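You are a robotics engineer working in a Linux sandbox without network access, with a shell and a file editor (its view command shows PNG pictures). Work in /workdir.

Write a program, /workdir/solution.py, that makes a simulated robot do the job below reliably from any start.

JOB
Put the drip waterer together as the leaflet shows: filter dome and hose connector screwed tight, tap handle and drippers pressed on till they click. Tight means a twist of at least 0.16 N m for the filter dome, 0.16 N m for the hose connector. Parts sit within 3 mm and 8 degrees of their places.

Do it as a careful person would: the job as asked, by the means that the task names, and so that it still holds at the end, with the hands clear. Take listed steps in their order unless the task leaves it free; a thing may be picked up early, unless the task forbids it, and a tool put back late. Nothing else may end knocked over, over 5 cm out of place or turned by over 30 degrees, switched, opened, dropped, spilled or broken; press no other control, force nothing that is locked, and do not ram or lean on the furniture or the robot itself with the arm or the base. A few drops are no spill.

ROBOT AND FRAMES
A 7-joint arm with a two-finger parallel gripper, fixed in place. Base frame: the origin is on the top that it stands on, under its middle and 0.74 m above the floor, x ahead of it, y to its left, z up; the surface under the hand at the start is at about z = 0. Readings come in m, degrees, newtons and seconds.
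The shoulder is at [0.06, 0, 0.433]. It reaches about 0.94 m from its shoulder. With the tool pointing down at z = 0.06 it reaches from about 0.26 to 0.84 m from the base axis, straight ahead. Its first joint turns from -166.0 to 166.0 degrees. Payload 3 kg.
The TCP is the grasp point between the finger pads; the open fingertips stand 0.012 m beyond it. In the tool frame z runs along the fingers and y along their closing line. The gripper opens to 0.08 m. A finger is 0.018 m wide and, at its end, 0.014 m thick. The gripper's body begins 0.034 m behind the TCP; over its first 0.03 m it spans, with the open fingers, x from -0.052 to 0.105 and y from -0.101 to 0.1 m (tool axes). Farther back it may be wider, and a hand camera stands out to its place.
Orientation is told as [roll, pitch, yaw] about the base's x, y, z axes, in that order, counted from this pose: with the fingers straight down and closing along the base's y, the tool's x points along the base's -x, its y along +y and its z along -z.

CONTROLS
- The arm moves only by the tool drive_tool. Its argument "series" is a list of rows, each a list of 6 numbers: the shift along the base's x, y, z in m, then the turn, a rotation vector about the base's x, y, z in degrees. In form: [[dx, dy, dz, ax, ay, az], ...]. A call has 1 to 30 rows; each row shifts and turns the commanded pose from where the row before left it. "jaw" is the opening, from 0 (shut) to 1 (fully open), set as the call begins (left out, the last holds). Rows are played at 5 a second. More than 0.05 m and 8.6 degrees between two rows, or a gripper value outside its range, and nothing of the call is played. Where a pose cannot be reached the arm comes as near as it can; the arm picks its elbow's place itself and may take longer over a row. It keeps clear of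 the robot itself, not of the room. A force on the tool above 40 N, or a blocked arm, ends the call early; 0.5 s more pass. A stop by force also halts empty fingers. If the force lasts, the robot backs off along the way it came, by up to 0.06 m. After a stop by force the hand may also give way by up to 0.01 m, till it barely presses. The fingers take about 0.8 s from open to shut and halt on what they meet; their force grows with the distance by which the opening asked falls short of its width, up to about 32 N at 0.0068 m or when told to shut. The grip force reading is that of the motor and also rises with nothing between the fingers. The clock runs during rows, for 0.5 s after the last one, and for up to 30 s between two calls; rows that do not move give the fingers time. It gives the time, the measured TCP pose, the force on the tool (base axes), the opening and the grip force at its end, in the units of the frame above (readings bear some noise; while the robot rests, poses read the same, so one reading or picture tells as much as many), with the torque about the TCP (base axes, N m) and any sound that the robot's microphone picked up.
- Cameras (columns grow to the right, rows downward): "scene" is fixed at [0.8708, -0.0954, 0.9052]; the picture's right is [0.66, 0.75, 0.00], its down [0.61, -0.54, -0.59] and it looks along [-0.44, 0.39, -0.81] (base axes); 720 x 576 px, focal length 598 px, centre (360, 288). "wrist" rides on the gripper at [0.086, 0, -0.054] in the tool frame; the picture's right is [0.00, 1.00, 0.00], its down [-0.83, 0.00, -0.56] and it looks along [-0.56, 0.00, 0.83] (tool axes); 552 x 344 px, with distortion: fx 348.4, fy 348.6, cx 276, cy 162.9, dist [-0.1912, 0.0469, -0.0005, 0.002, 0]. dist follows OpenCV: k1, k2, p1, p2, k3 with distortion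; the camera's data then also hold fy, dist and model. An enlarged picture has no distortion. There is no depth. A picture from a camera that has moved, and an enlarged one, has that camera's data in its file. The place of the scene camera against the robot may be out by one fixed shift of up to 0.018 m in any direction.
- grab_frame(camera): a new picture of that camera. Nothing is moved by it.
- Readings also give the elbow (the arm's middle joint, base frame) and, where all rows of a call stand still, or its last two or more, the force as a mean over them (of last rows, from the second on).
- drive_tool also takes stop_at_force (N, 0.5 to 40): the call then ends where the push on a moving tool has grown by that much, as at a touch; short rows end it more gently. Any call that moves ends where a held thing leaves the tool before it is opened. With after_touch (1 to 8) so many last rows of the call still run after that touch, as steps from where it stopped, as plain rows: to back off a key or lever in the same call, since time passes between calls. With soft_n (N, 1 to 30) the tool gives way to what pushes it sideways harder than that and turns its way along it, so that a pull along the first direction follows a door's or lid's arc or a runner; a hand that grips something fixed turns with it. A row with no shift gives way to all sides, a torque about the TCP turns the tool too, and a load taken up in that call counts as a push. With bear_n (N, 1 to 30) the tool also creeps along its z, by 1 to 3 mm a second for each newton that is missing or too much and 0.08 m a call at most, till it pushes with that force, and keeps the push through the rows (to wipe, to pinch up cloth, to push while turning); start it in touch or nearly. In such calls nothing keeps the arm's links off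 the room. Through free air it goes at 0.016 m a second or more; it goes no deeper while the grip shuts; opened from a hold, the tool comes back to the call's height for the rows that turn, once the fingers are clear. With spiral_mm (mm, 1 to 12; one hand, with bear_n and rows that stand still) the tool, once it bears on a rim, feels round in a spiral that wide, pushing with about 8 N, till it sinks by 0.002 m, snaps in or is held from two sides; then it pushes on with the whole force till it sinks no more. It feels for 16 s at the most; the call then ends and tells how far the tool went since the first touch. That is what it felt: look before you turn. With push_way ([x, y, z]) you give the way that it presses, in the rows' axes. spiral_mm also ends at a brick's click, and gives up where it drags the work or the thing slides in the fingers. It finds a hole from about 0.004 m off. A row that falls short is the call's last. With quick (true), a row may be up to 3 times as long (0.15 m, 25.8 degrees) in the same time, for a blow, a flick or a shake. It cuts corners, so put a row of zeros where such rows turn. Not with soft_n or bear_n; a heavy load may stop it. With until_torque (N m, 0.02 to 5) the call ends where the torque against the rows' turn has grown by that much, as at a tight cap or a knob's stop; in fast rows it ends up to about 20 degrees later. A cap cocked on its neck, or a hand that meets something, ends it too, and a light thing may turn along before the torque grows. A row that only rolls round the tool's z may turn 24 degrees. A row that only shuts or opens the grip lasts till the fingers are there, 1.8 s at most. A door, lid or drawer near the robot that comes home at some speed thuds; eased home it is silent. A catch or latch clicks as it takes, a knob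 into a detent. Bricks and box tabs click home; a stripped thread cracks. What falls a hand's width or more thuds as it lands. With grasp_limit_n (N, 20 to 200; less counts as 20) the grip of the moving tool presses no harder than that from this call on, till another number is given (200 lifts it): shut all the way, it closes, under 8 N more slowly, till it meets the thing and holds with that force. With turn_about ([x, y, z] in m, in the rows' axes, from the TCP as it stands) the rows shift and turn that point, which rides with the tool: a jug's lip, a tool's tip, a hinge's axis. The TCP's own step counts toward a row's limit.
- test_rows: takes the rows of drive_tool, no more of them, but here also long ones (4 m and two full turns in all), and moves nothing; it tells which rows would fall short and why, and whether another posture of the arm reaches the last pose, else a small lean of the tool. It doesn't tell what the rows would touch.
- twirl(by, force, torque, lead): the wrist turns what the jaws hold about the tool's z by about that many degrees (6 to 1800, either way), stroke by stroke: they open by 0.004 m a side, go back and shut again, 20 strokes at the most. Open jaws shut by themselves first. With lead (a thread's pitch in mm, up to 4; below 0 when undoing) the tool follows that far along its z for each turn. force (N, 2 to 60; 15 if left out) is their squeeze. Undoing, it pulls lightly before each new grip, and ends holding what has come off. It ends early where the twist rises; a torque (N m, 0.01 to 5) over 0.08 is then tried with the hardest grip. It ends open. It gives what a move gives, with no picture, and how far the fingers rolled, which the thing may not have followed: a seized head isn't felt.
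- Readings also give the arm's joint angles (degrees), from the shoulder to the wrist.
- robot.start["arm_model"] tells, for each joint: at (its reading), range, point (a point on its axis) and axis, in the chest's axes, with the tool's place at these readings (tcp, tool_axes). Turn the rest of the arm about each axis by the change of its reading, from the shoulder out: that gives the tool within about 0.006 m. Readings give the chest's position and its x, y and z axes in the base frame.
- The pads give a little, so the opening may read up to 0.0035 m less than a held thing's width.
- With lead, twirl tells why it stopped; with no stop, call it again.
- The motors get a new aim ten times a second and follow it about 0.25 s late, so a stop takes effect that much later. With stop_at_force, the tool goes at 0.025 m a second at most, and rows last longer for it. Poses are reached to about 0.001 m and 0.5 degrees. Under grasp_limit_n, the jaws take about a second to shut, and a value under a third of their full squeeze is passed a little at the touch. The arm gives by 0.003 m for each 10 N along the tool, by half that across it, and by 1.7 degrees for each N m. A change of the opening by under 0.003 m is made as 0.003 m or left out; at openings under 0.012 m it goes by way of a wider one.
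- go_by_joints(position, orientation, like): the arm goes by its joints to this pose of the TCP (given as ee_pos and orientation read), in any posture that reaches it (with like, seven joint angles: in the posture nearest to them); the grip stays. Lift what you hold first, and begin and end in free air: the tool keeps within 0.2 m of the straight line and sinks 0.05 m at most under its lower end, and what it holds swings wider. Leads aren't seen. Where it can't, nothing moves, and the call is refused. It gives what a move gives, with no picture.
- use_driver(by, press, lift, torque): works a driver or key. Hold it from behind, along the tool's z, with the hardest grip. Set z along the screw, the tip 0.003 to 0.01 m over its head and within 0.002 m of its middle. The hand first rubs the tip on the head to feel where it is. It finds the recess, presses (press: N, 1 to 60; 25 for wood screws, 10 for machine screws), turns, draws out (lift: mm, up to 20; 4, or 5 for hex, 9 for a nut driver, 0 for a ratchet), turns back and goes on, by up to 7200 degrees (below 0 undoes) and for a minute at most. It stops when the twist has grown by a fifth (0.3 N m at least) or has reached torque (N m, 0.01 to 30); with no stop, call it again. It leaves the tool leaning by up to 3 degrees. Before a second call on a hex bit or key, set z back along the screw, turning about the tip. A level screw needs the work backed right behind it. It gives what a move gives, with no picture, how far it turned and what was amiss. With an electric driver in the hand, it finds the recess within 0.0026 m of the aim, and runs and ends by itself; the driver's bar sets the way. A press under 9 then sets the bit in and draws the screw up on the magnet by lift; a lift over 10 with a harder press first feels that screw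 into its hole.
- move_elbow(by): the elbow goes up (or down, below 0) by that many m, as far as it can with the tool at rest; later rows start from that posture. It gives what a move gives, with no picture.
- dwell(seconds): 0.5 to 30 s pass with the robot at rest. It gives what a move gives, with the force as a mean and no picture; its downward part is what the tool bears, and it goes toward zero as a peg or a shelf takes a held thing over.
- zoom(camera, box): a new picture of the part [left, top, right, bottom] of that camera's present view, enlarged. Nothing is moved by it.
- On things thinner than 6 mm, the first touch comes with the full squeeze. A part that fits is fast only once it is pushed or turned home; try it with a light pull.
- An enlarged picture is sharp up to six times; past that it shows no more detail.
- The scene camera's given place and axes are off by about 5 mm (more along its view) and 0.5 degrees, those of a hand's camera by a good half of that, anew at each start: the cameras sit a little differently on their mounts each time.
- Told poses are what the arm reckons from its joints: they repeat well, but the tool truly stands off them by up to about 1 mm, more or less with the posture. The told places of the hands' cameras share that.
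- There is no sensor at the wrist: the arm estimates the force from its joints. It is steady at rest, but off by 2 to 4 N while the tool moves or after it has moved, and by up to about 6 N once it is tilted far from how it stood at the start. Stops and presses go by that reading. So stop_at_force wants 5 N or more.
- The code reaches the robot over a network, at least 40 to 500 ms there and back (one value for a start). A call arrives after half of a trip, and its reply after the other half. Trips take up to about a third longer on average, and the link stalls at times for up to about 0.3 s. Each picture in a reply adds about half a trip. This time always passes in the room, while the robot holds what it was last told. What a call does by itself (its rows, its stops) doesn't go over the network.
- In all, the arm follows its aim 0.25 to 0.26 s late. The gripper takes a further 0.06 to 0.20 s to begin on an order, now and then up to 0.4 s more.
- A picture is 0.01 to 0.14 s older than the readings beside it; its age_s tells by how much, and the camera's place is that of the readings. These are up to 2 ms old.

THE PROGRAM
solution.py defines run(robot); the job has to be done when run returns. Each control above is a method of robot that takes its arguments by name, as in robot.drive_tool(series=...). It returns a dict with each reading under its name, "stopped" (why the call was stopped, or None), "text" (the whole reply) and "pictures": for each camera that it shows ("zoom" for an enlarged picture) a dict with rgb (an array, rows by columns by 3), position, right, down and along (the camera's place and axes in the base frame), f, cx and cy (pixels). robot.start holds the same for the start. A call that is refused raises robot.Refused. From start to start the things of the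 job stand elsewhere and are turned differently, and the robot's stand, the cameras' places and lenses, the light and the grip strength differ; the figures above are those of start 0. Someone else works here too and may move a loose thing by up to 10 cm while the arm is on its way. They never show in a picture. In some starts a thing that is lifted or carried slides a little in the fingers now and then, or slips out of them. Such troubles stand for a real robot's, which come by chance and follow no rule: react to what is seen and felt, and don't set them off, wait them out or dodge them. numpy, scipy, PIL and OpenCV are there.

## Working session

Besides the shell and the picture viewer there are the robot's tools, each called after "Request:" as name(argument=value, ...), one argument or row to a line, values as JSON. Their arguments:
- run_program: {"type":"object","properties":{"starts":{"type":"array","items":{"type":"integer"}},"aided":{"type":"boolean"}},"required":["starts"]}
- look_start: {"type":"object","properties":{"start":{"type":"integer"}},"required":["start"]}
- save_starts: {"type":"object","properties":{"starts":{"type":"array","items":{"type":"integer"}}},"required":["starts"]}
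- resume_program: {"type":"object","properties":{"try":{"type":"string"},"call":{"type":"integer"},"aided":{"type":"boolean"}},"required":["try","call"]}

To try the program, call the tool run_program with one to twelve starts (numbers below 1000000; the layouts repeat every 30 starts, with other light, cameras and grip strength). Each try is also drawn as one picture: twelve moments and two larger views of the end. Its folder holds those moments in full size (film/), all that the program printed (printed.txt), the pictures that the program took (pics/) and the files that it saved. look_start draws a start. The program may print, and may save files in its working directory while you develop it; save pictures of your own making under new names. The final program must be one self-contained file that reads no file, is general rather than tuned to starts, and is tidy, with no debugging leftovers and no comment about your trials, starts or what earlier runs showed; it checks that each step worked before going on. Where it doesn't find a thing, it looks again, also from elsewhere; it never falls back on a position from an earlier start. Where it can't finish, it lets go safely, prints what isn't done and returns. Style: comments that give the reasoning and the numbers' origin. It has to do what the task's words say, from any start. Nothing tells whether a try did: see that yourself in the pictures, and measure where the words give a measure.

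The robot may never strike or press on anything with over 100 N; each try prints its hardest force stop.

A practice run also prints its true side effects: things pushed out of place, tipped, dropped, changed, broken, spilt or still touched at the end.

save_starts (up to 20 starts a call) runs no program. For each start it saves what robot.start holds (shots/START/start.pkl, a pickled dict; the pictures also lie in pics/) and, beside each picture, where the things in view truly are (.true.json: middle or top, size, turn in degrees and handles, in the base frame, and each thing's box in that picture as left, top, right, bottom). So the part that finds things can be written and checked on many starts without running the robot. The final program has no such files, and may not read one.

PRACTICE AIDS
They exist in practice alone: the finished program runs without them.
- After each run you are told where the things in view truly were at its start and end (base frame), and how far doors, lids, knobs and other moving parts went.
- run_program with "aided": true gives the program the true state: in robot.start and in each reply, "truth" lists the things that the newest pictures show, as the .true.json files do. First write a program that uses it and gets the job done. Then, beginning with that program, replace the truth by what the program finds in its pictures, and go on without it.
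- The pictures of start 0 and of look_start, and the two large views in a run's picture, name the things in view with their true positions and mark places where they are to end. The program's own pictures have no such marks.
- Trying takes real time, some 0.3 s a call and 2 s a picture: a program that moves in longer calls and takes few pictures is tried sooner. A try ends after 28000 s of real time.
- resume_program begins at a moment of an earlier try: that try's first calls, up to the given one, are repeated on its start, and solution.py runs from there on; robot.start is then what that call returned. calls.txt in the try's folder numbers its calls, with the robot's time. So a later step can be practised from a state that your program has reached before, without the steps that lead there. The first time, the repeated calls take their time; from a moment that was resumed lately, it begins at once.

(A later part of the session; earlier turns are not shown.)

```bash
cd /workdir && cat src/i_plan.py
```

```text
# ---------------------------------------------------------------------------
# Choosing how to take a part, where to set it down, and how to bring it to its seat.
# ---------------------------------------------------------------------------

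STANDOFF = 40.0     # from where the hand goes straight in
STROKE = 90.0       # how far the hand turns a screwed part between two grips
HOVER = 16.0        # between a part's foot and what it is to go on


@dataclass
class Move:
    """A pose of the tool, the posture from which it is reached in a straight line, and their cost."""
    tool: np.ndarray
    start: np.ndarray
    cost: float
    hold: Hold = None
    opening: float = None
    grip: np.ndarray = None     # the tool's pose in the part's frame once the fingers have closed
    rest: tuple = None          # what the part is to be set down in; None if it goes to its seat


def tight(room, enough):
    """A cost that grows as the room shrinks below `enough`."""
    return 2 * np.maximum(0, 1 - room / enough) ** 2


class Planner:
    def __init__(self, arm, bench):
        self.arm, self.bench = arm, bench
        self.whim = 0.0         # chance added to the costs, so that a new try need not repeat a failed one

    def cheapest(self, costs, work_out, most=60):
        """The best of the moves that work_out(k) gives, trying the k of least cost first."""
        costs, best = costs + self.whim * self.arm.random.uniform(size=len(costs)), None
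        for tried, k in enumerate(np.argsort(costs)):
            if not np.isfinite(costs[k]) or (best is not None and (costs[k] + 0.4 > best.cost or tried > most)):
                break
            move = work_out(k)
            if move is not None:
                move.cost += costs[k]
                best = move if best is None or move.cost < best.cost else best
        return best

    def reach(self, T, start, blocks, then=None, stroke=0.0):
        """The move from the pose `start` straight to T, if the arm can make it, go on to `then` and turn the hand."""
        best = None
        for q, cost in itertools.islice(self.arm.choices(T, blocks), 5):
            if best is not None and cost > best.cost:
                break
            ends = [follow(q, end) for end in (start, then) if end is not None]
            if all(end is not None and np.abs(end - q).max() < 40 for end in ends):
                ends = np.array(ends + [q + stroke * np.eye(7)[6]])
                cost += max(0.0, awkwardness(ends).max() - awkwardness(q))
                if joint_margin(ends).min() > 1 and arm_clearance(ends, blocks + STAND).min() > 6 and (best is None or cost < best.cost):
                    best = Move(T, ends[0], cost)
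        return best

    def grips(self, part, T, hold, pitches, sides=(0,), cramped=False):
        """Poses of the tool in the part's frame for that hold, and their costs."""
        standing = abs(T[2, 2]) > 0.75
        spins = [0] if not part.round else np.arange(0, 360 if hold.out else 180, 15) if standing else [0, -12, 12, -24, 24]
        backs = hold.backs + (hold.backs[-1] + 3,) * cramped
        spin, pitch, flip, back, side = grid(spins if hold.axis != "z" else [0], pitches, [0, 180], backs, sides)
        level = heading(np.cross(T[2, :3], UP)) if part.round and not standing else 0.0
        along = {"x": turn("z", 90), "y": np.eye(4), "z": turn("x", 90)}[hold.axis]
        G = (turn("z", level + spin) @ shift(hold.out, 0, hold.height) @ along @ turn("y", pitch) @ FINGERS_DOWN
             @ turn("z", flip) @ shift(side, 0, -back))
        tool = T @ G
        tilt, slope = angle(tool[:, :3, 2], -UP), np.degrees(np.arcsin(np.abs(tool[:, 2, 1]).clip(0, 1)))
        keep = (tilt < 66) & (slope < 30)
        off_middle = (back - hold.backs[0]) / 12 + np.abs(side) / 12
        return G[keep], ((tilt / 60) ** 2 + slope / 15 + off_middle + (hold.axis == "z"))[keep]

    def settings(self, part, G, opening, rest, share=1.0):
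        """For grips G, tool poses that set the part down on z = 0 in that rest; and costs, inf where none does."""
        up = part.resting(rest, 0, 0, 0, 0)[2, :3] @ G[:, :3, :3]         # in the tool's axes
        if part.round and rest[0] % 180:                                  # it may lie on any side
            axis = G[:, 2, :3]
            side = unit(np.cross(axis, [0, 1, 0]))
            side = np.where(np.abs(axis[:, 1:2]) > 0.7, [0, 0, -1], side * -np.sign(side[:, 2:] + 1e-9))
            up = axis * np.cos(np.radians(rest[0])) + side * np.sin(np.radians(rest[0]))
        exact = np.degrees(np.arctan2(up[:, 0], -up[:, 2]))
        poses, costs = np.tile(np.eye(4), (len(G), 1, 1)), np.full(len(G), np.inf)
        most = part.lean if rest == UPRIGHT else 36.0       # on its side it settles from almost any tilt
        for lean in np.linspace(0, share * most, 5):
            tilt = exact - np.clip(exact, -lean, lean)
            todo = np.isinf(costs) & (np.abs(tilt) < 62) & (np.abs(up[:, 1]) < 0.45)
            if todo.any():
                T = (turn("y", tilt) @ FINGERS_DOWN @ turn("x", -np.degrees(np.arcsin(up[:, 1].clip(-1, 1)))))[todo]
                T = shift(z=-place(T @ inv(G[todo]), part.points)[..., 2].min(-1)) @ T
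                room = hand_clearance(T, opening, [TABLE])      # below zero the fingertips touch down first
                poses[todo] = T
                costs[todo] = np.where(room > -1.5, (tilt[todo] / 60) ** 2 + 2 * (lean / most) ** 2 + tight(room, 4), np.inf)
        return poses, costs

    def pick(self, part, T, rest, skew, cramped):
        """The best way to take the part at pose T: for setting it down in `rest`, or else for mounting it.

        The closing fingers may have to swing the part by `skew`. If `cramped`, they come with
        4 mm less to spare on each side, may graze things, and may take it with their very tips.
        """
        T, spare = part.nudged(T, np.r_[np.zeros(5), skew]), abs(skew) / 3 - 8 * cramped
        blocks = self.bench.obstacles(but=part, margin=2)
        own = [block.moved(T) for block in part.blocks]
        options = []
        for hold in part.holds:
            opening = hold.opening + spare
            if rest is None and not hold.final:
                continue
            if rest is None:
                G, costs = self.grips(part, T, hold, part.slants)
            else:
                G, costs = self.grips(part, T, hold, np.arange(-180, 180, 4), [-5, 0, 5], cramped)
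                above = place(T @ G, finger_points(opening))[..., 2].min(-1) > self.bench.ground(part.middle(T)) - 8
                # Some of the lean is kept in hand, as the grip never comes out just as planned.
                G, costs = G[above], costs[above] + self.settings(part, G[above], hold.opening, rest, 0.75)[1]
            G, costs = G[costs < np.inf], costs[costs < np.inf]
            rooms = np.min([hand_clearance(T @ G @ shift(z=-back), opening, blocks + STAND + TRUNK) for back in (0, STANDOFF)], 0)
            rooms = np.minimum(rooms, clearance(place(T @ G, PALM_POINTS), own))
            options += [(cost + tight(room, 5), grip, hold) for cost, room, grip in zip(costs, rooms, G) if room > 0.4 - cramped]

        seatings = {}

        def work_out(k):
            _, grip, hold = options[k]
            move = self.reach(T @ grip, T @ grip @ shift(z=-STANDOFF), blocks, shift(z=15) @ T @ grip)
            if move is not None and rest is None:
                key = np.round(inv(grip)[:3, 2:], 2).tobytes()         # grips that differ only by a spin mount alike
                if key not in seatings:
                    seatings[key] = self.mount(part, grip, hold)
                if seatings[key] is None:
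                    return None
                move.cost += seatings[key].cost
            if move is not None:
                move.hold, move.opening, move.grip, move.rest = hold, hold.opening + spare, grip, rest
            return move

        return self.cheapest(np.array([option[0] for option in options]), work_out)

    def mount(self, part, grip, hold):
        """The best way to bring the part, held in that grip, down on its seat."""
        blocks = self.bench.obstacles(but=part, margin=2)
        seat = self.bench.seat(part)
        T = seat @ shift(z=part.drop) @ turn("z", np.arange(0, 360, 15 if part.round else 180)) @ grip
        swings = (0, -STROKE / 2, -STROKE) if part.joint == "screwed" else (0,)
        rooms = np.min([hand_clearance(seat @ turn("z", swing) @ inv(seat) @ T, hold.width + 7, blocks + STAND + TRUNK) for swing in swings], 0)
        rise = part.rise - part.drop + HOVER
        # The camera has to see the part's foot and the seat from where the hand hovers.
        eye = at(shift(z=rise) @ T, 86, 0, -54)
        mounted = [block.moved(other.pose) for other in self.bench.parts if other.mounted and other.seat[0] != part.seat[0] for block in other.blocks]
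        blind = clearance(np.linspace(eye, at(seat, z=part.rise), 16).swapaxes(0, 1), mounted) < 3
        lengthwise = (T[:, :3, 0] @ seat[:3, 0]) ** 4         # then the part hides the fittings that tell where the seat is
        costs = np.where(rooms > 0.4, tight(rooms, 7) + 3 * blind + lengthwise, np.inf)
        return self.cheapest(costs, lambda k: self.reach(
            T[k], shift(z=rise) @ T[k], blocks, shift(z=STANDOFF) @ T[k], stroke=-swings[-1]))

    def push(self, part, home):
        """The pose with the fingertips on the mounted part: as at `home`, but as little tilted as there is room for."""
        top, opening = part.push
        blocks = self.bench.obstacles(but=part, margin=2) + STAND
        lean = np.degrees(np.arctan2(-home[2, 0], -home[2, 2]))
        for share in (1, 0.5, 0):
            T = frame((home @ turn("y", share * lean))[:3, :3], at(self.bench.seat(part), z=top)) @ shift(z=-12)
            q = follow(self.arm.joints, shift(z=STANDOFF) @ T)
            if q is not None and arm_clearance(q, blocks) > 6 and hand_clearance(T, self.arm.opening, blocks + TRUNK) > 2:
                break
        return T

    def spots(self, part):
        """Free spots on the mat, and their costs: least near the part, where the arm works at ease."""
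        x, y = grid(np.arange(-360, 361, 30), np.arange(-125, 141, 22))
        points = place(self.bench.manifold, np.c_[x, y, np.full(len(x), MAT_TOP + 16)])
        blocks = [block for block in self.bench.obstacles(but=part) if at(block.pose, z=block.half[2])[2] > MAT_TOP + 1]
        inside = np.minimum(MAT.half[0] - np.abs(x), MAT.half[1] - np.abs(y - MAT.pose[1, 3]))
        room = np.minimum(clearance(points[:, None], blocks + STAND, far=100), 1.3 * inside) - part.radius
        ease = length(points[:, :2] - SHOULDER[:2])
        costs = ((ease - 450) / 170) ** 2 + 2 * tight(room, 60) + length(points - part.middle()) / 300
        costs[room < 22] = np.inf
        chosen = []
        for k in np.argsort(costs):
            if np.isfinite(costs[k]) and len(chosen) < 10 and all(length(points[k] - points[j]) > 45 for j in chosen):
                chosen.append(k)
        return points[chosen] * [1, 1, 0] + [0, 0, MAT_TOP], costs[chosen]

    def put(self, part, grip, hold, rest):
        """The best way to set the held part down in that rest, where its next step can be taken.

        With no rest, it is set down as it comes with the fingers straight down.
        """
        opening = hold.opening
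        if rest is None:
            pose = shift(z=np.vstack([place(inv(grip), part.points), FINGER_POINTS])[:, 2].max()) @ FINGERS_DOWN
        else:
            (pose,), (cost,) = self.settings(part, grip[None], opening, rest)
            if np.isinf(cost):
                return None
        plan_ahead = rest is not None and (rest != UPRIGHT or not part.round)
        blocks = self.bench.obstacles(but=part, margin=4)
        points, costs = self.spots(part)
        k, yaw = grid(np.arange(len(points)), np.arange(0, 360, 20))
        T = shift(*points[k].T) @ turn("z", yaw) @ shift(*-part.middle(pose @ inv(grip))[:2]) @ pose
        others = [block for block in blocks if at(block.pose, z=block.half[2])[2] > MAT_TOP + 1] + STAND + TRUNK
        rooms = np.min([hand_clearance(T @ shift(z=-back), opening, others) for back in (0, STANDOFF)], 0)
        costs = np.where(rooms > 5, costs[k] + tight(rooms, 20), np.inf)

        def work_out(k):
            move = self.reach(T[k], shift(z=25) @ T[k], blocks, T[k] @ shift(z=-STANDOFF))
            if move is not None and plan_ahead:
                then = self.take(part, self.settled(part, T[k] @ inv(grip), rest), last_resort=False)
                if then is None:
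                    return None
                move.cost += then.cost
            return move

        return self.cheapest(costs, work_out, most=6 if plan_ahead else 60)

    def settled(self, part, T, rest):
        """The pose that the part settles in when it is let go at T on the mat."""
        middle = part.middle(T)
        still = part.resting(rest, 0, 0, 0, 0)
        axis = 2 if rest[0] % 180 else 0
        return part.resting(rest, heading(T[:3, axis]) - heading(still[:3, axis]), middle[0], middle[1], MAT_TOP)

    def take(self, part, T, last_resort=True):
        """The pick that brings the part at pose T nearest to its seat."""
        poses = sorted(part.alike(T), key=part.tilt)
        standing = part.tilt(poses[0]) < 40
        aims = [(None, 0, False)] * int(standing) + [(UPRIGHT, 0, False)] * int(last_resort or not standing)
        if last_resort:
            # Else it is first set down where it is easier to take. In a corner, or at the end of the
            # arm's reach, the hand has no choice of direction.
            skews = [0] if standing and part.round else [0, 12, -12, 24, -24, 36, -36]
            aims += [(part.rests[:2][-1], skew, cramped) for cramped in (False, True) for skew in skews]
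        for aim in aims:
            moves = [self.pick(part, pose, *aim) for pose in poses[:1 if standing else 2]]
            if any(moves):
                return min(filter(None, moves), key=lambda move: move.cost)
        return None
```

```bash
cd /workdir && cat src/j_job.py; cat build.py; cat m4.py
```

```text
# ---------------------------------------------------------------------------
# The job.
# ---------------------------------------------------------------------------

# The job asks for 0.16 N m. The twist is read as a difference, which scatters by 0.08 N m,
# so it has to pass this in two strokes that the thread has also stopped.
TIGHT = 0.22


class Job:
    def __init__(self, robot):
        self.arm = Arm(robot)
        self.eyes = Eyes(self.arm)
        self.bench = self.planner = None
        self.hold = None        # how the part in the hand is held
        self.home = None        # the tool's pose at which that part is home

    def prepare(self):
        self.eyes.survey()
        self.bench = self.eyes.bench
        self.planner = Planner(self.arm, self.bench)

    # Taking, holding and setting down

    def carry(self, grip):
        bench = self.bench
        bench.grip, bench.held.pose = grip, self.arm.pose @ inv(grip)
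        self.arm.load = place(inv(grip), bench.held.skin)

    def holding(self):
        """The pads give, so the opening may read up to 3.5 mm under the part's width."""
        return -4.5 < self.arm.opening - self.hold.width < 2.5

    def let_go(self, opening):
        if self.bench.held:
            self.carry(self.bench.grip)
        self.bench.held, self.arm.load = None, np.zeros((0, 3))
        self.arm.grip(opening)

    def check_hold(self, over_seat=False):
        """Measures how the part sits in the fingers by now. False if it is there but can't be made out."""
        grip = self.eyes.in_hand(over_seat)
        if not self.holding():
            raise Trouble(f"the {self.bench.held.name} has slipped out")
        if grip is not None:
            self.carry(grip)
        return grip is not None

    def pick(self, part, move, pictures):
        arm, bench = self.arm, self.bench
        arm.grip(move.opening)
        arm.travel(move.start, bench.obstacles())
        # Round parts roll a little, and someone may have moved things while the arm was on its way.
        arm.wait()
        expected = part.pose
        self.eyes.glance()
        picture = self.eyes.snap(part.middle(expected), 70 + part.radius)
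        T, supports = bench.refine(pictures + [picture], part, expected)
        log("recheck", np.array(supports), difference(expected, T))  # DEV
        tool = T @ inv(expected) @ move.tool
        if supports[-1] < max(0.2, 0.4 - 0.15 * self.planner.whim) or hand_clearance(tool, move.opening, bench.loose(but=part)) < 0:
            raise Trouble(f"things have moved round the {part.name}")
        part.pose = T
        arm.slide(tool @ shift(z=-8))
        arm.feel(tool, 7)
        miss = difference(np.eye(4), inv(tool) @ arm.pose)
        log("pick error", miss)  # DEV
        if length(miss[:3]) > 4:
            raise Trouble(f"the fingers met something before the {part.name}")
        self.hold, self.home = move.hold, None
        arm.grip(0, grasp_limit_n=20 if move.hold.out else 200)       # the ring is soft
        if not self.holding():
            arm.grip(move.opening)
            raise Trouble(f"the {part.name} was missed")
        bench.held = part
        self.carry(move.grip @ step(miss * [1, 0, 1, 0, 1, 0]))       # the pads have lined it up the other ways
        lifted = shift(z=[20, 40, 60]) @ arm.pose                     # higher only if it had come to rest on a fitting
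        arm.slide(lifted[np.argmax(clearance(place(lifted, arm.load), bench.obstacles()) > 0)])
        self.check_hold()

    def put(self, *rests):
        """Sets the held part down on a free spot of the mat, in the first of the rests that its grip allows."""
        arm, bench, part = self.arm, self.bench, self.bench.held
        for rest in rests + (None,):
            move = self.planner.put(part, bench.grip, self.hold, rest)
            if move is not None:
                break
        else:
            raise NoWay(f"there is no way to set the {part.name} down")
        arm.travel(move.start, bench.obstacles())
        known = self.check_hold()
        self.eyes.glance()
        lowest = np.vstack([place(part.pose, part.points), place(arm.pose, finger_points(self.hold.opening))])[:, 2].min()
        tool = shift(z=MAT_TOP - lowest) @ arm.pose
        if min(hand_clearance(tool, self.hold.opening, bench.loose()), clearance(place(tool, arm.load), bench.loose())) < 2:
            log([(p.name, p.middle().round(), p.tilt().round(), round(p.sure, 2), hand_clearance(tool, self.hold.opening, [b.moved(p.pose) for b in p.blocks]).round()) for p in bench.parts if not p.mounted and p is not part and length(p.middle() - at(tool)) < 200])  # DEV
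            raise Trouble(f"the spot for the {part.name} is no longer free")
        arm.slide(shift(z=6 if known else 22) @ tool)
        arm.feel(shift(z=-1.5) @ tool)
        log("put", place(arm.pose @ inv(bench.grip), part.points)[:, 2].min(), part.tilt(arm.pose @ inv(bench.grip)))  # DEV
        self.let_go(self.hold.opening)
        part.pose = self.planner.settled(part, part.pose, rest or part.rests[-1])
        arm.wait()
        arm.slide(arm.pose @ shift(z=-STANDOFF))

    def fetch(self, part):
        """Gets the part into the hand, upright. A lying part is first stood up and then taken anew from above."""
        for _ in range(6):
            pictures = self.eyes.locate(part)
            part.mounted = self.bench.on_seat(part)
            if part.mounted:
                return
            move = self.planner.take(part, part.pose)
            if move is None:
                raise NoWay(f"the {part.name} can't be reached")
            log("take", part.name, move.hold.axis, move.rest, angle(move.tool[:3, 2], -UP), move.cost)  # DEV
            self.pick(part, move, pictures)
            if move.rest is None:
                return
            self.put(move.rest, *part.rests)
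        raise Trouble(f"the {part.name} does not stay standing")

    # Mounting

    def height(self):
        """How far the hand is over its place for the part that is home."""
        return self.arm.pose[2, 3] - self.home[2, 3]

    def hover(self, part):
        """Brings the held part over its seat, and measures both in one picture."""
        arm, bench = self.arm, self.bench
        for _ in range(3):
            planned = bench.grip
            move = self.planner.mount(part, planned, self.hold)
            if move is None:
                raise NoWay(f"there is no way to the seat of the {part.name}")
            arm.travel(move.start, bench.obstacles())
            self.check_hold(over_seat=True)
            slip = difference(planned, bench.grip)
            if length(slip[:3]) < 2 and length(slip[3:]) < 4:
                seat = bench.seat(part)
                spin = heading((inv(seat) @ part.pose)[:2, 0])
                self.home = seat @ turn("z", spin if part.round else 180 * round(spin / 180)) @ bench.grip
                return
        raise Trouble(f"the {part.name} has shifted in the fingers")

    def set_on(self, part):
        """Sets the held part on its fitting; where it stays on the rim, it is lifted and measured anew."""
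        for _ in range(3):
            self.hover(part)
            save_state(self, "hover%d" % self.bench.parts.index(part))  # DEV
            went_on = self.lower(part) or not self.lift_off(part)
            if not self.holding():
                raise Trouble(f"the {part.name} has slipped out")
            if went_on:
                part.mounted = True
                return
        raise Trouble(f"the {part.name} does not go on")

    def lower(self, part):
        """Lowers the held part from over its seat. False if it does not get past the rim."""
        arm = self.arm
        arm.heard = ""
        arm.slide(shift(z=max(part.rise, part.drop) + 6) @ self.home, stride=3, stop_at_force=10)
        if part.over:
            arm.slide(shift(z=part.rim + 4) @ self.home, stride=2, stop_at_force=8)
        arm.feel(shift(z=part.drop) @ self.home)
        log("touch", self.height())  # DEV
        if part.joint == "laid":
            return True
        arm.bear(6)
        log("bear", self.height())  # DEV
        if self.height() < part.rim - 2.5:
            return True
        outcome = arm.bear(10, spiral_mm=4)["stopped"] or ""
        log("spiral", self.height(), outcome)  # DEV
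        self.home[:2, 3] = arm.pose[:2, 3]
        # The dome's thread begins right at the rim, so there only the sideways feel can tell.
        caught = part.pitch and "it sank" in outcome and self.height() < part.rim + 6
        return caught or self.height() < part.rim - 2.5

    def adopt(self, part):
        """Takes over a part that has fallen right on its seat, as if the hand had set it there."""
        self.hold = next(hold for hold in part.holds if hold.final)
        grips, costs = self.planner.grips(part, np.eye(4), self.hold, part.slants)
        move = next(filter(None, (self.planner.mount(part, grip, self.hold) for grip in grips[np.argsort(costs)])), None)
        if move is None:
            raise NoWay(f"there is no way to the seat of the {part.name}")
        self.home = shift(z=-part.drop) @ move.tool

    def lift_off(self, part):
        """Draws the held part straight up from its seat. False if the fitting holds on to it."""
        # Ceasing to push already changes the force by up to 10 N; the rest is a light pull.
        for _ in range(2):
            self.arm.slide(shift(z=part.rise + HOVER) @ self.home, stride=2, stop_at_force=16)
            log("lift off", self.height())  # DEV
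            if self.height() > part.rise + HOVER / 2:
                return True
        return False

    def release(self, part):
        self.let_go(self.hold.width + 7)
        part.pose = self.bench.seat(part)

    def come_back(self, part):
        """Brings the empty hand to where it let the part go."""
        arm, above = self.arm, shift(z=STANDOFF) @ self.home
        if length(arm.pose[:2, 3] - above[:2, 3]) > 5 or angle(arm.pose[:3, 0], above[:3, 0]) > 5:
            move = self.planner.reach(self.home, above, self.bench.obstacles(but=part), stroke=STROKE * (part.joint == "screwed"))
            if move is None:
                raise NoWay(f"there is no way back to the {part.name}")
            arm.grip(self.hold.width + 7)
            arm.travel(move.start, self.bench.obstacles())

    def press(self, part):
        """Pushes the part home: in the fingers as far as they hold it, then with the fingertips from above."""
        arm = self.arm
        if self.bench.held:
            for force in (11, 16):          # from about 18 N on it would slide in the fingers
                if "snap" not in arm.heard:
                    arm.bear(force)
                    log("push", force, self.height(), arm.heard)  # DEV
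            self.release(part)
            if "snap" in arm.heard:
                return
        else:
            self.come_back(part)
        on_top = self.planner.push(part, self.home)
        arm.slide(shift(z=on_top[2, 3] + part.rim + 5 - arm.pose[2, 3]) @ arm.pose)
        arm.slide(shift(z=part.rim + 3) @ on_top)
        arm.grip(part.push[1])
        arm.feel(on_top)
        calm = arm.force[:2]
        # Push fits take up to about 25 N. The arm gives sideways under the load, by 0.15 mm for each
        # newton; it is moved by as much, so that the push stays straight.
        for force in (15, 22, 22, 30, 30):
            arm.bear(force, aside=np.clip(0.15 * (arm.force[:2] - calm), -1, 1))
            left = arm.pose[2, 3] - on_top[2, 3]
            log("press", force, left, arm.force, arm.heard)  # DEV
            home = "snap" in arm.heard if part.joint == "clicked" else left < 1
            if home:
                break
        arm.bear(2)         # a plain move would begin by adding the push once more
        if not home:        # the force may read 6 N more than it is
            arm.feel(shift(z=-14) @ arm.pose, 32)
            log("last push", arm.pose[2, 3] - on_top[2, 3], arm.force, arm.heard)  # DEV

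    def screw(self, part):
        """Screws the part on, stroke by stroke, until it resists with more than the twist asked for."""
        arm, seat = self.arm, self.bench.seat(part)
        axis, turned, proofs = seat[:3, 3], 0.0, 0
        if self.bench.held:
            height = self.height()
        else:
            self.come_back(part)
            height = part.pose[2, 3] - axis[2]
        # After the first stroke the hand takes the part square and on its axis.
        square = seat @ turn("z", heading((inv(seat) @ self.home)[:2, 0]) - 180) @ shift(z=self.home[2, 3] - axis[2]) @ FINGERS_DOWN
        while turned < 6 * 360:
            if not self.bench.held:
                arm.slide(shift(z=max(0.0, height - part.pitch * turned / 360)) @ square, stride=6)
                # The fingers slip on the part at about 0.6 N m with these grips, which spares the thread.
                arm.grip(0, grasp_limit_n=20 if self.hold.width > 40 else 200)
                if not self.holding():
                    raise Trouble(f"the {part.name} is not on its thread")
            idle = arm.twist
            went = arm.swing(axis, -STROKE, 5, bear_n=5, push_way=[0, 0, -1], until_torque=0.25)
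            resisted = bool(arm.reply["stopped"])
            # Such a stop lets the twist go, so it is built up anew, over one flat of the part at most.
            for _ in range(8 * resisted):
                if went < STROKE - 3 and arm.twist - idle < 0.35:
                    went += arm.swing(axis, -3, 3)
            # The reading's zero drifts; what goes away as the fingers open was real.
            twist = arm.twist
            self.release(part)
            turned, proofs = turned + went, proofs + (resisted and twist - arm.twist > TIGHT)
            log("stroke", turned, resisted, twist - arm.twist) if resisted else 0  # DEV
            if proofs == 2:
                return
            arm.drive([[0, 0, 0.4, 0, 0, went / 5]] * 5)       # back, and up by what the push had added
        raise Trouble(f"the {part.name} does not get tight")

    def confirm(self, part):
        """Lifts the hand off and looks whether the part sits as the job asks, within 3 mm and 8 degrees."""
        self.arm.slide(shift(z=max(0.0, STANDOFF + part.drop - self.height())) @ self.arm.pose)
        off = self.look_at_seat(part)
        if off is None or length(off[:3]) > 3 or length(off[3:5 if part.round else 6]) > 8:
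            raise Trouble(f"the {part.name} does not sit right")
        if part.joint == "clicked" and "snap" not in self.arm.heard and off[2] > 0.5:
            raise Trouble(f"the {part.name} has not clicked")

    def look_at_seat(self, part):
        """Finds out whether the part is on its seat, and returns how far off it is there."""
        off = self.eyes.inspect(part)
        part.mounted, part.sure = off is not None, float(off is not None)
        if part.mounted:
            part.pose = self.bench.seat(part) @ shift(z=off[2])
        return off

    def back_off(self):
        """Leaves whatever the hand is at, and sets down what it still holds."""
        arm, part = self.arm, self.bench.held
        if part and self.holding() and not part.mounted and self.at_seat(part):
            part.mounted = not self.lift_off(part)
        if part and (part.mounted or not self.holding()):
            self.let_go(self.hold.width + 7)
            part.pose, part.sure = (self.bench.seat(part), 1.0) if part.mounted else (part.pose, 0.0)
        ways = [arm.pose, arm.pose @ shift(z=-30), shift(z=30) @ arm.pose]
        rooms = [-np.inf if q is None else min(12.0, arm.room(q, self.bench.obstacles())) for q in (follow(arm.joints, T) for T in ways)]
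        arm.slide(ways[np.argmax(rooms)], stride=3, stop_at_force=25)
        if self.bench.held:
            self.put(*part.rests)

    def at_seat(self, part):
        off = at(inv(self.bench.seat(part)) @ self.arm.pose @ inv(self.bench.grip))
        return self.home is not None and length(off[:2]) < 10 and off[2] < part.rise + HOVER / 2

    def fit(self, part):
        """One step of the leaflet, tried anew where something goes wrong."""
        self.home, self.arm.heard, failures = None, "", 0
        while failures < 12:
            self.planner.whim = 0.4 * failures
            try:
                if failures:
                    self.back_off()
                    if part.mounted or (not part.sure and self.bench.from_seat(part) < 45):
                        self.look_at_seat(part)
                if not part.mounted:
                    self.fetch(part)
                if self.bench.held:
                    self.set_on(part)
                elif self.home is None:
                    self.adopt(part)
                {"laid": self.release, "screwed": self.screw}.get(part.joint, self.press)(part)
                self.confirm(part)
                return
            except Trouble as trouble:
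                print(f"{trouble}; trying again") if not QUIET else 0  # DEV
                print(f"{trouble}; trying again")  # FINAL
                log("TROUBLE", trouble)  # DEV
                failures += 3 if isinstance(trouble, Lost) else 1
        raise Trouble(f"the {part.name} could not be fitted")

    def leave(self):
        """Ends with an empty hand, well above the work."""
        arm = self.arm
        try:
            if self.bench and self.bench.held:
                self.back_off()
        except Trouble:
            if self.bench.held:         # there is no planned way down, so it goes straight down until it touches
                arm.slide(shift(z=-arm.lowest(arm.pose)) @ arm.pose, stride=3, stop_at_force=6)
                self.let_go(self.hold.opening)
        arm.slide(shift(z=max(0.0, 180 - arm.lowest(arm.pose))) @ arm.pose, stride=5, stop_at_force=20)
        arm.grip(80)


def run(robot):
    job, done = Job(robot), 0
    try:
        job.prepare()
        for part in job.bench.parts:
            job.fit(part)
            done += 1
            save_state(job, "done%d" % done)  # DEV
        print("The drip waterer is put together.")
    except Trouble as trouble:
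        print(f"Stopped: {trouble}. Not fitted:", ", ".join(part.name for part in make_parts()[done:]))
    job.leave()
import sys,re,glob,base64
# python build.py [extra dev main] [state.pkl]   |  python build.py final
files=sorted(glob.glob('src/?_*.py'))
if sys.argv[1:]==['final']:
    s=''.join(open(f).read() for f in files)
    s=''.join(l for l in s.splitlines(True) if not l.rstrip().endswith('# DEV')).rstrip().replace('  # FINAL','')+'\n'
else:
    k=[i for i,f in enumerate(files) if 'a_geo' in f][0]
    s=''.join(open(f).read() for f in files[:k+1]+['src/dev.py']+files[k+1:])
    s=''.join(l for l in s.splitlines(True) if not l.rstrip().endswith('# FINAL'))
    if len(sys.argv)>2: s+='\nSTATE = %r\n'%base64.b64encode(open(sys.argv[2],'rb').read())
    if len(sys.argv)>1: s+=open(sys.argv[1]).read()
open('solution.py','w').write(s); compile(s,'solution.py','exec'); print(len(s.splitlines()),'lines')
QUIET = True
def run(robot):
    # practice harness: lets parts fall on purpose to exercise the recovery
    job = Job(robot); arm = job.arm
    rng = np.random.default_rng(int(np.asarray(robot.start['pictures']['scene']['rgb']).sum()))
    plan = {p.name: int(rng.integers(2, 8 if k < 3 else 13)) for k, p in enumerate(make_parts())}
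    call = arm.call
    def chaos(control, **a):
        r = call(control, **a)
        part = job.bench.held if job.bench else None
        if control == 'go_by_joints' and part:
            plan[part.name] -= 1
            if plan[part.name] == -1:
                log('CHAOS', part.name, at(inv(job.bench.manifold), *at(arm.pose)), angle(arm.pose[:3, 2], -UP))
                call('drive_tool', series=[[0] * 6], jaw=min(1, (arm.opening + 12) / 80)); call('drive_tool', series=[[0] * 6] * 3, jaw=0)
                raise Trouble('drop')
        return r
    arm.call = chaos
    job.prepare()
    for k, part in enumerate(job.bench.parts):
        try:
            job.fit(part)
        except Trouble as t:
            print('FAILED', t); log('FAILED', t); save_state(job, 'failed%d' % k); job.leave()
        save_state(job, 'done%d' % (k + 1))
    job.leave()
```

```bash
cd /workdir && cat ctx.sh zp.py lg.py | head -60; grep -n -v '^   \.' runs/027_start61/log.txt | sed -n '/CHAOS filter dome/,/FAILED/p' | cut -c1-220 | head -40
```

```text
#!/bin/bash
# ctx.sh run pattern before after
grep -v "dwell" runs/$1/log.txt | awk '!/go_by/ || /left the tool|stopped/' | grep -v "jaw': 1.0" | sed -e "s/'push_way': \[0, 0, -1\]//; s/, /,/g; s/0\.0,/0,/g; s/stopped in row \([0-9]*\): the force on the tool changed.*/F-stop/; s/stopped in row \([0-9]*\): the torque.*/T-stop/" | grep -m${5:-1} -B$3 -A$4 "$2" | cut -c1-${6:-190}
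import sys,glob,cv2,numpy as np,json
# zp.py RUN t0 t1 [step] [cols] [RUN2 ...] -> montage of the zoom pictures taken between those clocks
def pics(run,t0,t1):
    F=sorted(glob.glob(f'runs/{run}/pics/*_zoom.png'),key=lambda f:int(f.split('/')[-1].split('_')[0]))
    T=[l.split()[1] for l in open(f'runs/{run}/calls.txt') if l.split()[3:4]==['zoom']][-len(F):]
    return [(f,t) for f,t in zip(F,T) if t0<=float(t)<=t1]
if __name__=='__main__':
    ims=[]
    for spec in sys.argv[1:]:
        a=spec.split(':'); P=pics(a[0],float(a[1]),float(a[2]))[::int(a[3]) if len(a)>3 else 1]
        for f,t in P:
            im=cv2.resize(cv2.imread(f),(400,250),interpolation=cv2.INTER_AREA); cv2.putText(im,a[0][-7:]+' '+t,(3,14),0,.45,(0,255,255),1); ims.append(im)
    c=4 if len(ims)>9 else 3
    ims+= [ims[0]*0]*(-len(ims)%c); print(len(ims))
    cv2.imwrite('v/a.png',np.vstack([np.hstack(ims[i:i+c]) for i in range(0,len(ims),c)]))
import sys,re
# compact view of log.txt: python lg.py run [from_clock] [to_clock] ; skips go_by/dwell lines unless -a
a=[x for x in sys.argv[1:] if x[0]!='-']; t0=float(a[1]) if len(a)>1 else 0; t1=float(a[2]) if len(a)>2 else 1e9; t=0
for l in open(f'runs/{a[0]}/log.txt'):
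    l=l.rstrip()
    if l.startswith('   . '):
        t=float(l.split()[1])
        if '-q' in sys.argv or ('-a' not in sys.argv and l.split()[2] in('go_by','dwell') and 'stopped' not in l): continue
        l=re.sub(r'\[.stop(ped|s so).*','',l); l=re.sub(r'the force on the tool changed.*','F',l); l=l.replace('0.0, ','0,').replace(', ',',').replace('-0,','0,').replace("'",'')
    if t0<=t<=t1: print(l[:330])
388:CHAOS filter dome [-181.92, 26.56, 123.97] 5.48
391:TROUBLE drop
429:TROUBLE the filter dome is nowhere to be seen
467:TROUBLE the filter dome is nowhere to be seen
505:TROUBLE the filter dome is nowhere to be seen
543:TROUBLE the filter dome is nowhere to be seen
544:FAILED the filter dome could not be fitted
```

```bash
cd /workdir && grep -n -v '^   \.' runs/027_start62/log.txt | sed -n '/CHAOS filter cartridge/,/FAILED/p' | cut -c1-220 | head -40; grep -n -v '^   \.' runs/027_start67/log.txt | sed -n '/CHAOS filter dome/,/FAILED/p' | cut -c1-220 | head -20
```

```text
161:CHAOS filter cartridge [-38.63, 22.41, 132.4] 0.0
164:TROUBLE drop
168:seated? filter cartridge [0.0, 0.0, 0.0, 0.0, 0.0, 0.0] 0.0 76
169:seated? filter cartridge [-0.0, 0.0, 0.0, 0.0, 0.0, 0.0] 0.0 76
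170:seated? filter cartridge [0.0, 0.0, 0.0, 0.0, 0.0, 0.0] 0.0 76
173:seated? filter cartridge [0.0, 0.0, 0.0, 0.0, 0.0, 0.0] 0.0 75
174:seated? filter cartridge [0.0, 0.0, 0.0, 0.0, 0.0, 0.0] 0.0 75
175:seated? filter cartridge [0.0, 0.0, 0.0, 0.0, 0.0, 0.0] 0.0 75
178:seated? filter cartridge [0.0, 0.0, 0.0, 0.0, 0.0, 0.0] 0.0 75
179:seated? filter cartridge [0.0, 0.0, 0.0, 0.0, 0.0, 0.0] 0.0 75
180:seated? filter cartridge [0.0, 0.0, 0.0, 0.0, 0.0, 0.0] 0.0 75
221:TROUBLE the filter cartridge is nowhere to be seen
224:seated? filter cartridge [0.0, 0.0, 0.0, 0.0, 0.0, 0.0] 0.0 0
225:seated? filter cartridge [0.0, 0.0, 0.0, 0.0, 0.0, 0.0] 0.0 0
226:seated? filter cartridge [0.0, 0.0, 0.0, 0.0, 0.0, 0.0] 0.0 0
231:seated? filter cartridge [0.0, 0.0, 0.0, 0.0, 0.0, 0.0] 0.0 81
232:seated? filter cartridge [-0.0, -0.0, 0.0, 0.0, 0.0, 0.0] 0.0 81
233:seated? filter cartridge [-0.0, -0.0, 0.0, 0.0, 0.0, 0.0] 0.0 81
236:seated? filter cartridge [0.0, 0.0, 0.0, 0.0, 0.0, 0.0] 0.0 76
237:seated? filter cartridge [0.0, 0.0, 0.0, 0.0, 0.0, 0.0] 0.0 76
238:seated? filter cartridge [0.0, 0.0, 0.0, 0.0, 0.0, 0.0] 0.0 76
279:TROUBLE the filter cartridge is nowhere to be seen
282:seated? filter cartridge [0.0, 0.0, 0.0, 0.0, 0.0, 0.0] 0.0 0
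283:seated? filter cartridge [0.0, 0.0, 0.0, 0.0, 0.0, 0.0] 0.0 0
284:seated? filter cartridge [0.0, 0.0, 0.0, 0.0, 0.0, 0.0] 0.0 0
289:seated? filter cartridge [0.0, 0.0, 0.0, 0.0, 0.0, 0.0] 0.0 81
290:seated? filter cartridge [0.0, 0.0, 0.0, 0.0, 0.0, 0.0] 0.0 81
291:seated? filter cartridge [-0.0, -0.0, 0.0, 0.0, 0.0, 0.0] 0.0 81
294:seated? filter cartridge [0.0, 0.0, 0.0, 0.0, 0.0, 0.0] 0.0 75
295:seated? filter cartridge [0.0, 0.0, 0.0, 0.0, 0.0, 0.0] 0.0 75
296:seated? filter cartridge [0.0, 0.0, 0.0, 0.0, 0.0, 0.0] 0.0 75
338:TROUBLE the filter cartridge is nowhere to be seen
341:seated? filter cartridge [0.0, 0.0, 0.0, 0.0, 0.0, 0.0] 0.0 0
342:seated? filter cartridge [0.0, 0.0, 0.0, 0.0, 0.0, 0.0] 0.0 0
343:seated? filter cartridge [0.0, 0.0, 0.0, 0.0, 0.0, 0.0] 0.0 0
348:seated? filter cartridge [0.0, 0.0, 0.0, 0.0, 0.0, 0.0] 0.0 75
349:seated? filter cartridge [0.0, 0.0, 0.0, 0.0, 0.0, 0.0] 0.0 75
350:seated? filter cartridge [0.0, 0.0, 0.0, 0.0, 0.0, 0.0] 0.0 75
353:seated? filter cartridge [0.0, 0.0, 0.0, 0.0, 0.0, 0.0] 0.0 75
354:seated? filter cartridge [0.0, 0.0, 0.0, 0.0, 0.0, 0.0] 0.0 75
191:CHAOS filter dome [-176.72, 22.7, 122.67] 0.58
194:TROUBLE drop
230:TROUBLE the filter dome is nowhere to be seen
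267:TROUBLE the filter dome is nowhere to be seen
304:TROUBLE the filter dome is nowhere to be seen
341:TROUBLE the filter dome is nowhere to be seen
342:FAILED the filter dome could not be fitted
```

```bash
cd /workdir && for r in 61:391:429 67:194:230 62:164:221; do IFS=: read s a b <<< "$r"; sed -n "$((a+1))p;$((b-1))p" runs/027_start$s/log.txt | cut -c1-40; done; ls runs/027_start61 | grep -v dbg_
```

```text
   . 443.8 drive [0.0, 0.0, 0.0, 0.0, 0.
   . 503.1 drive [0.0, 0.0, 0.0, 0.0, 0.
   . 225.7 drive [0.0, 0.0, 0.0, 0.0, 0.
   . 281.7 drive [0.0, 0.0, 0.0, 0.0, 0.
   . 261.5 drive [0.0, 0.0, 0.0, 0.0, 0.
   . 361.8 drive [0.0, 0.0, 0.0, 0.0, 0.
calls.txt
film
film.png
log.txt
pics
printed.txt
solution.py
state_done1.pkl
state_done2.pkl
state_done3.pkl
state_done4.pkl
state_done5.pkl
state_done6.pkl
state_done7.pkl
state_done8.pkl
state_done9.pkl
state_failed2.pkl
state_hover0.pkl
state_hover1.pkl
state_hover3.pkl
state_hover4.pkl
state_hover5.pkl
state_hover6.pkl
state_hover7.pkl
state_hover8.pkl
```

```bash
cd /workdir && python zp.py 027_start61:443:504
```

```text
16
```

View /workdir/v/a.png

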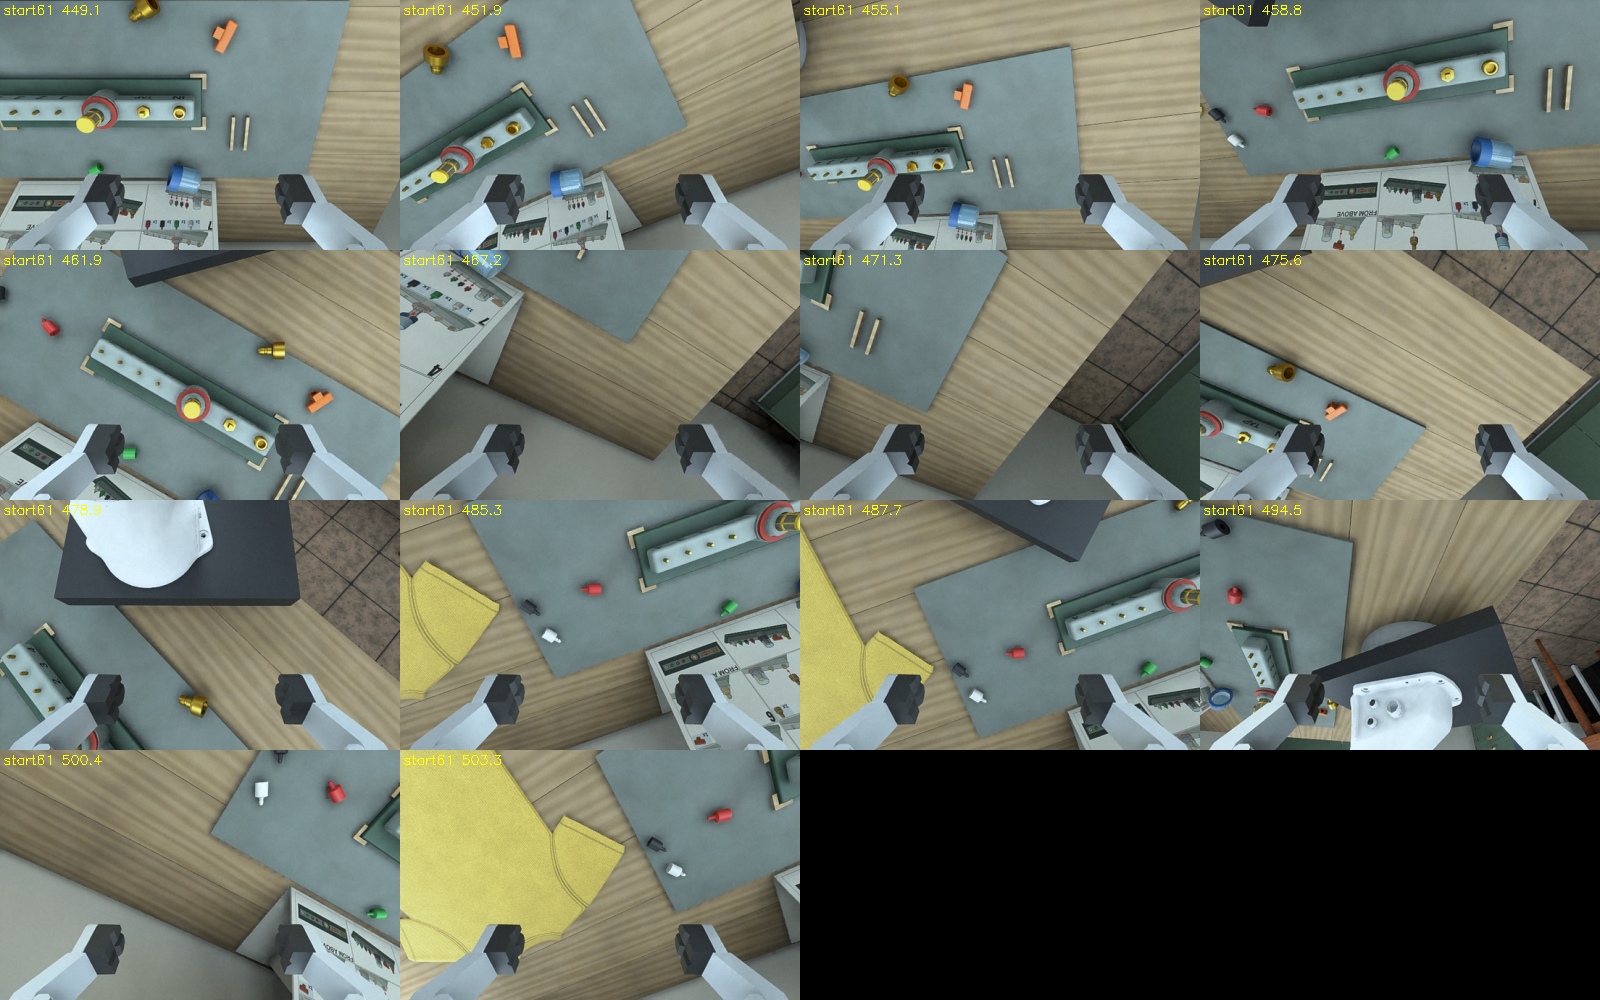

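```bash
cd /workdir && python zp.py 027_start62:258:363
```

```text
16
```

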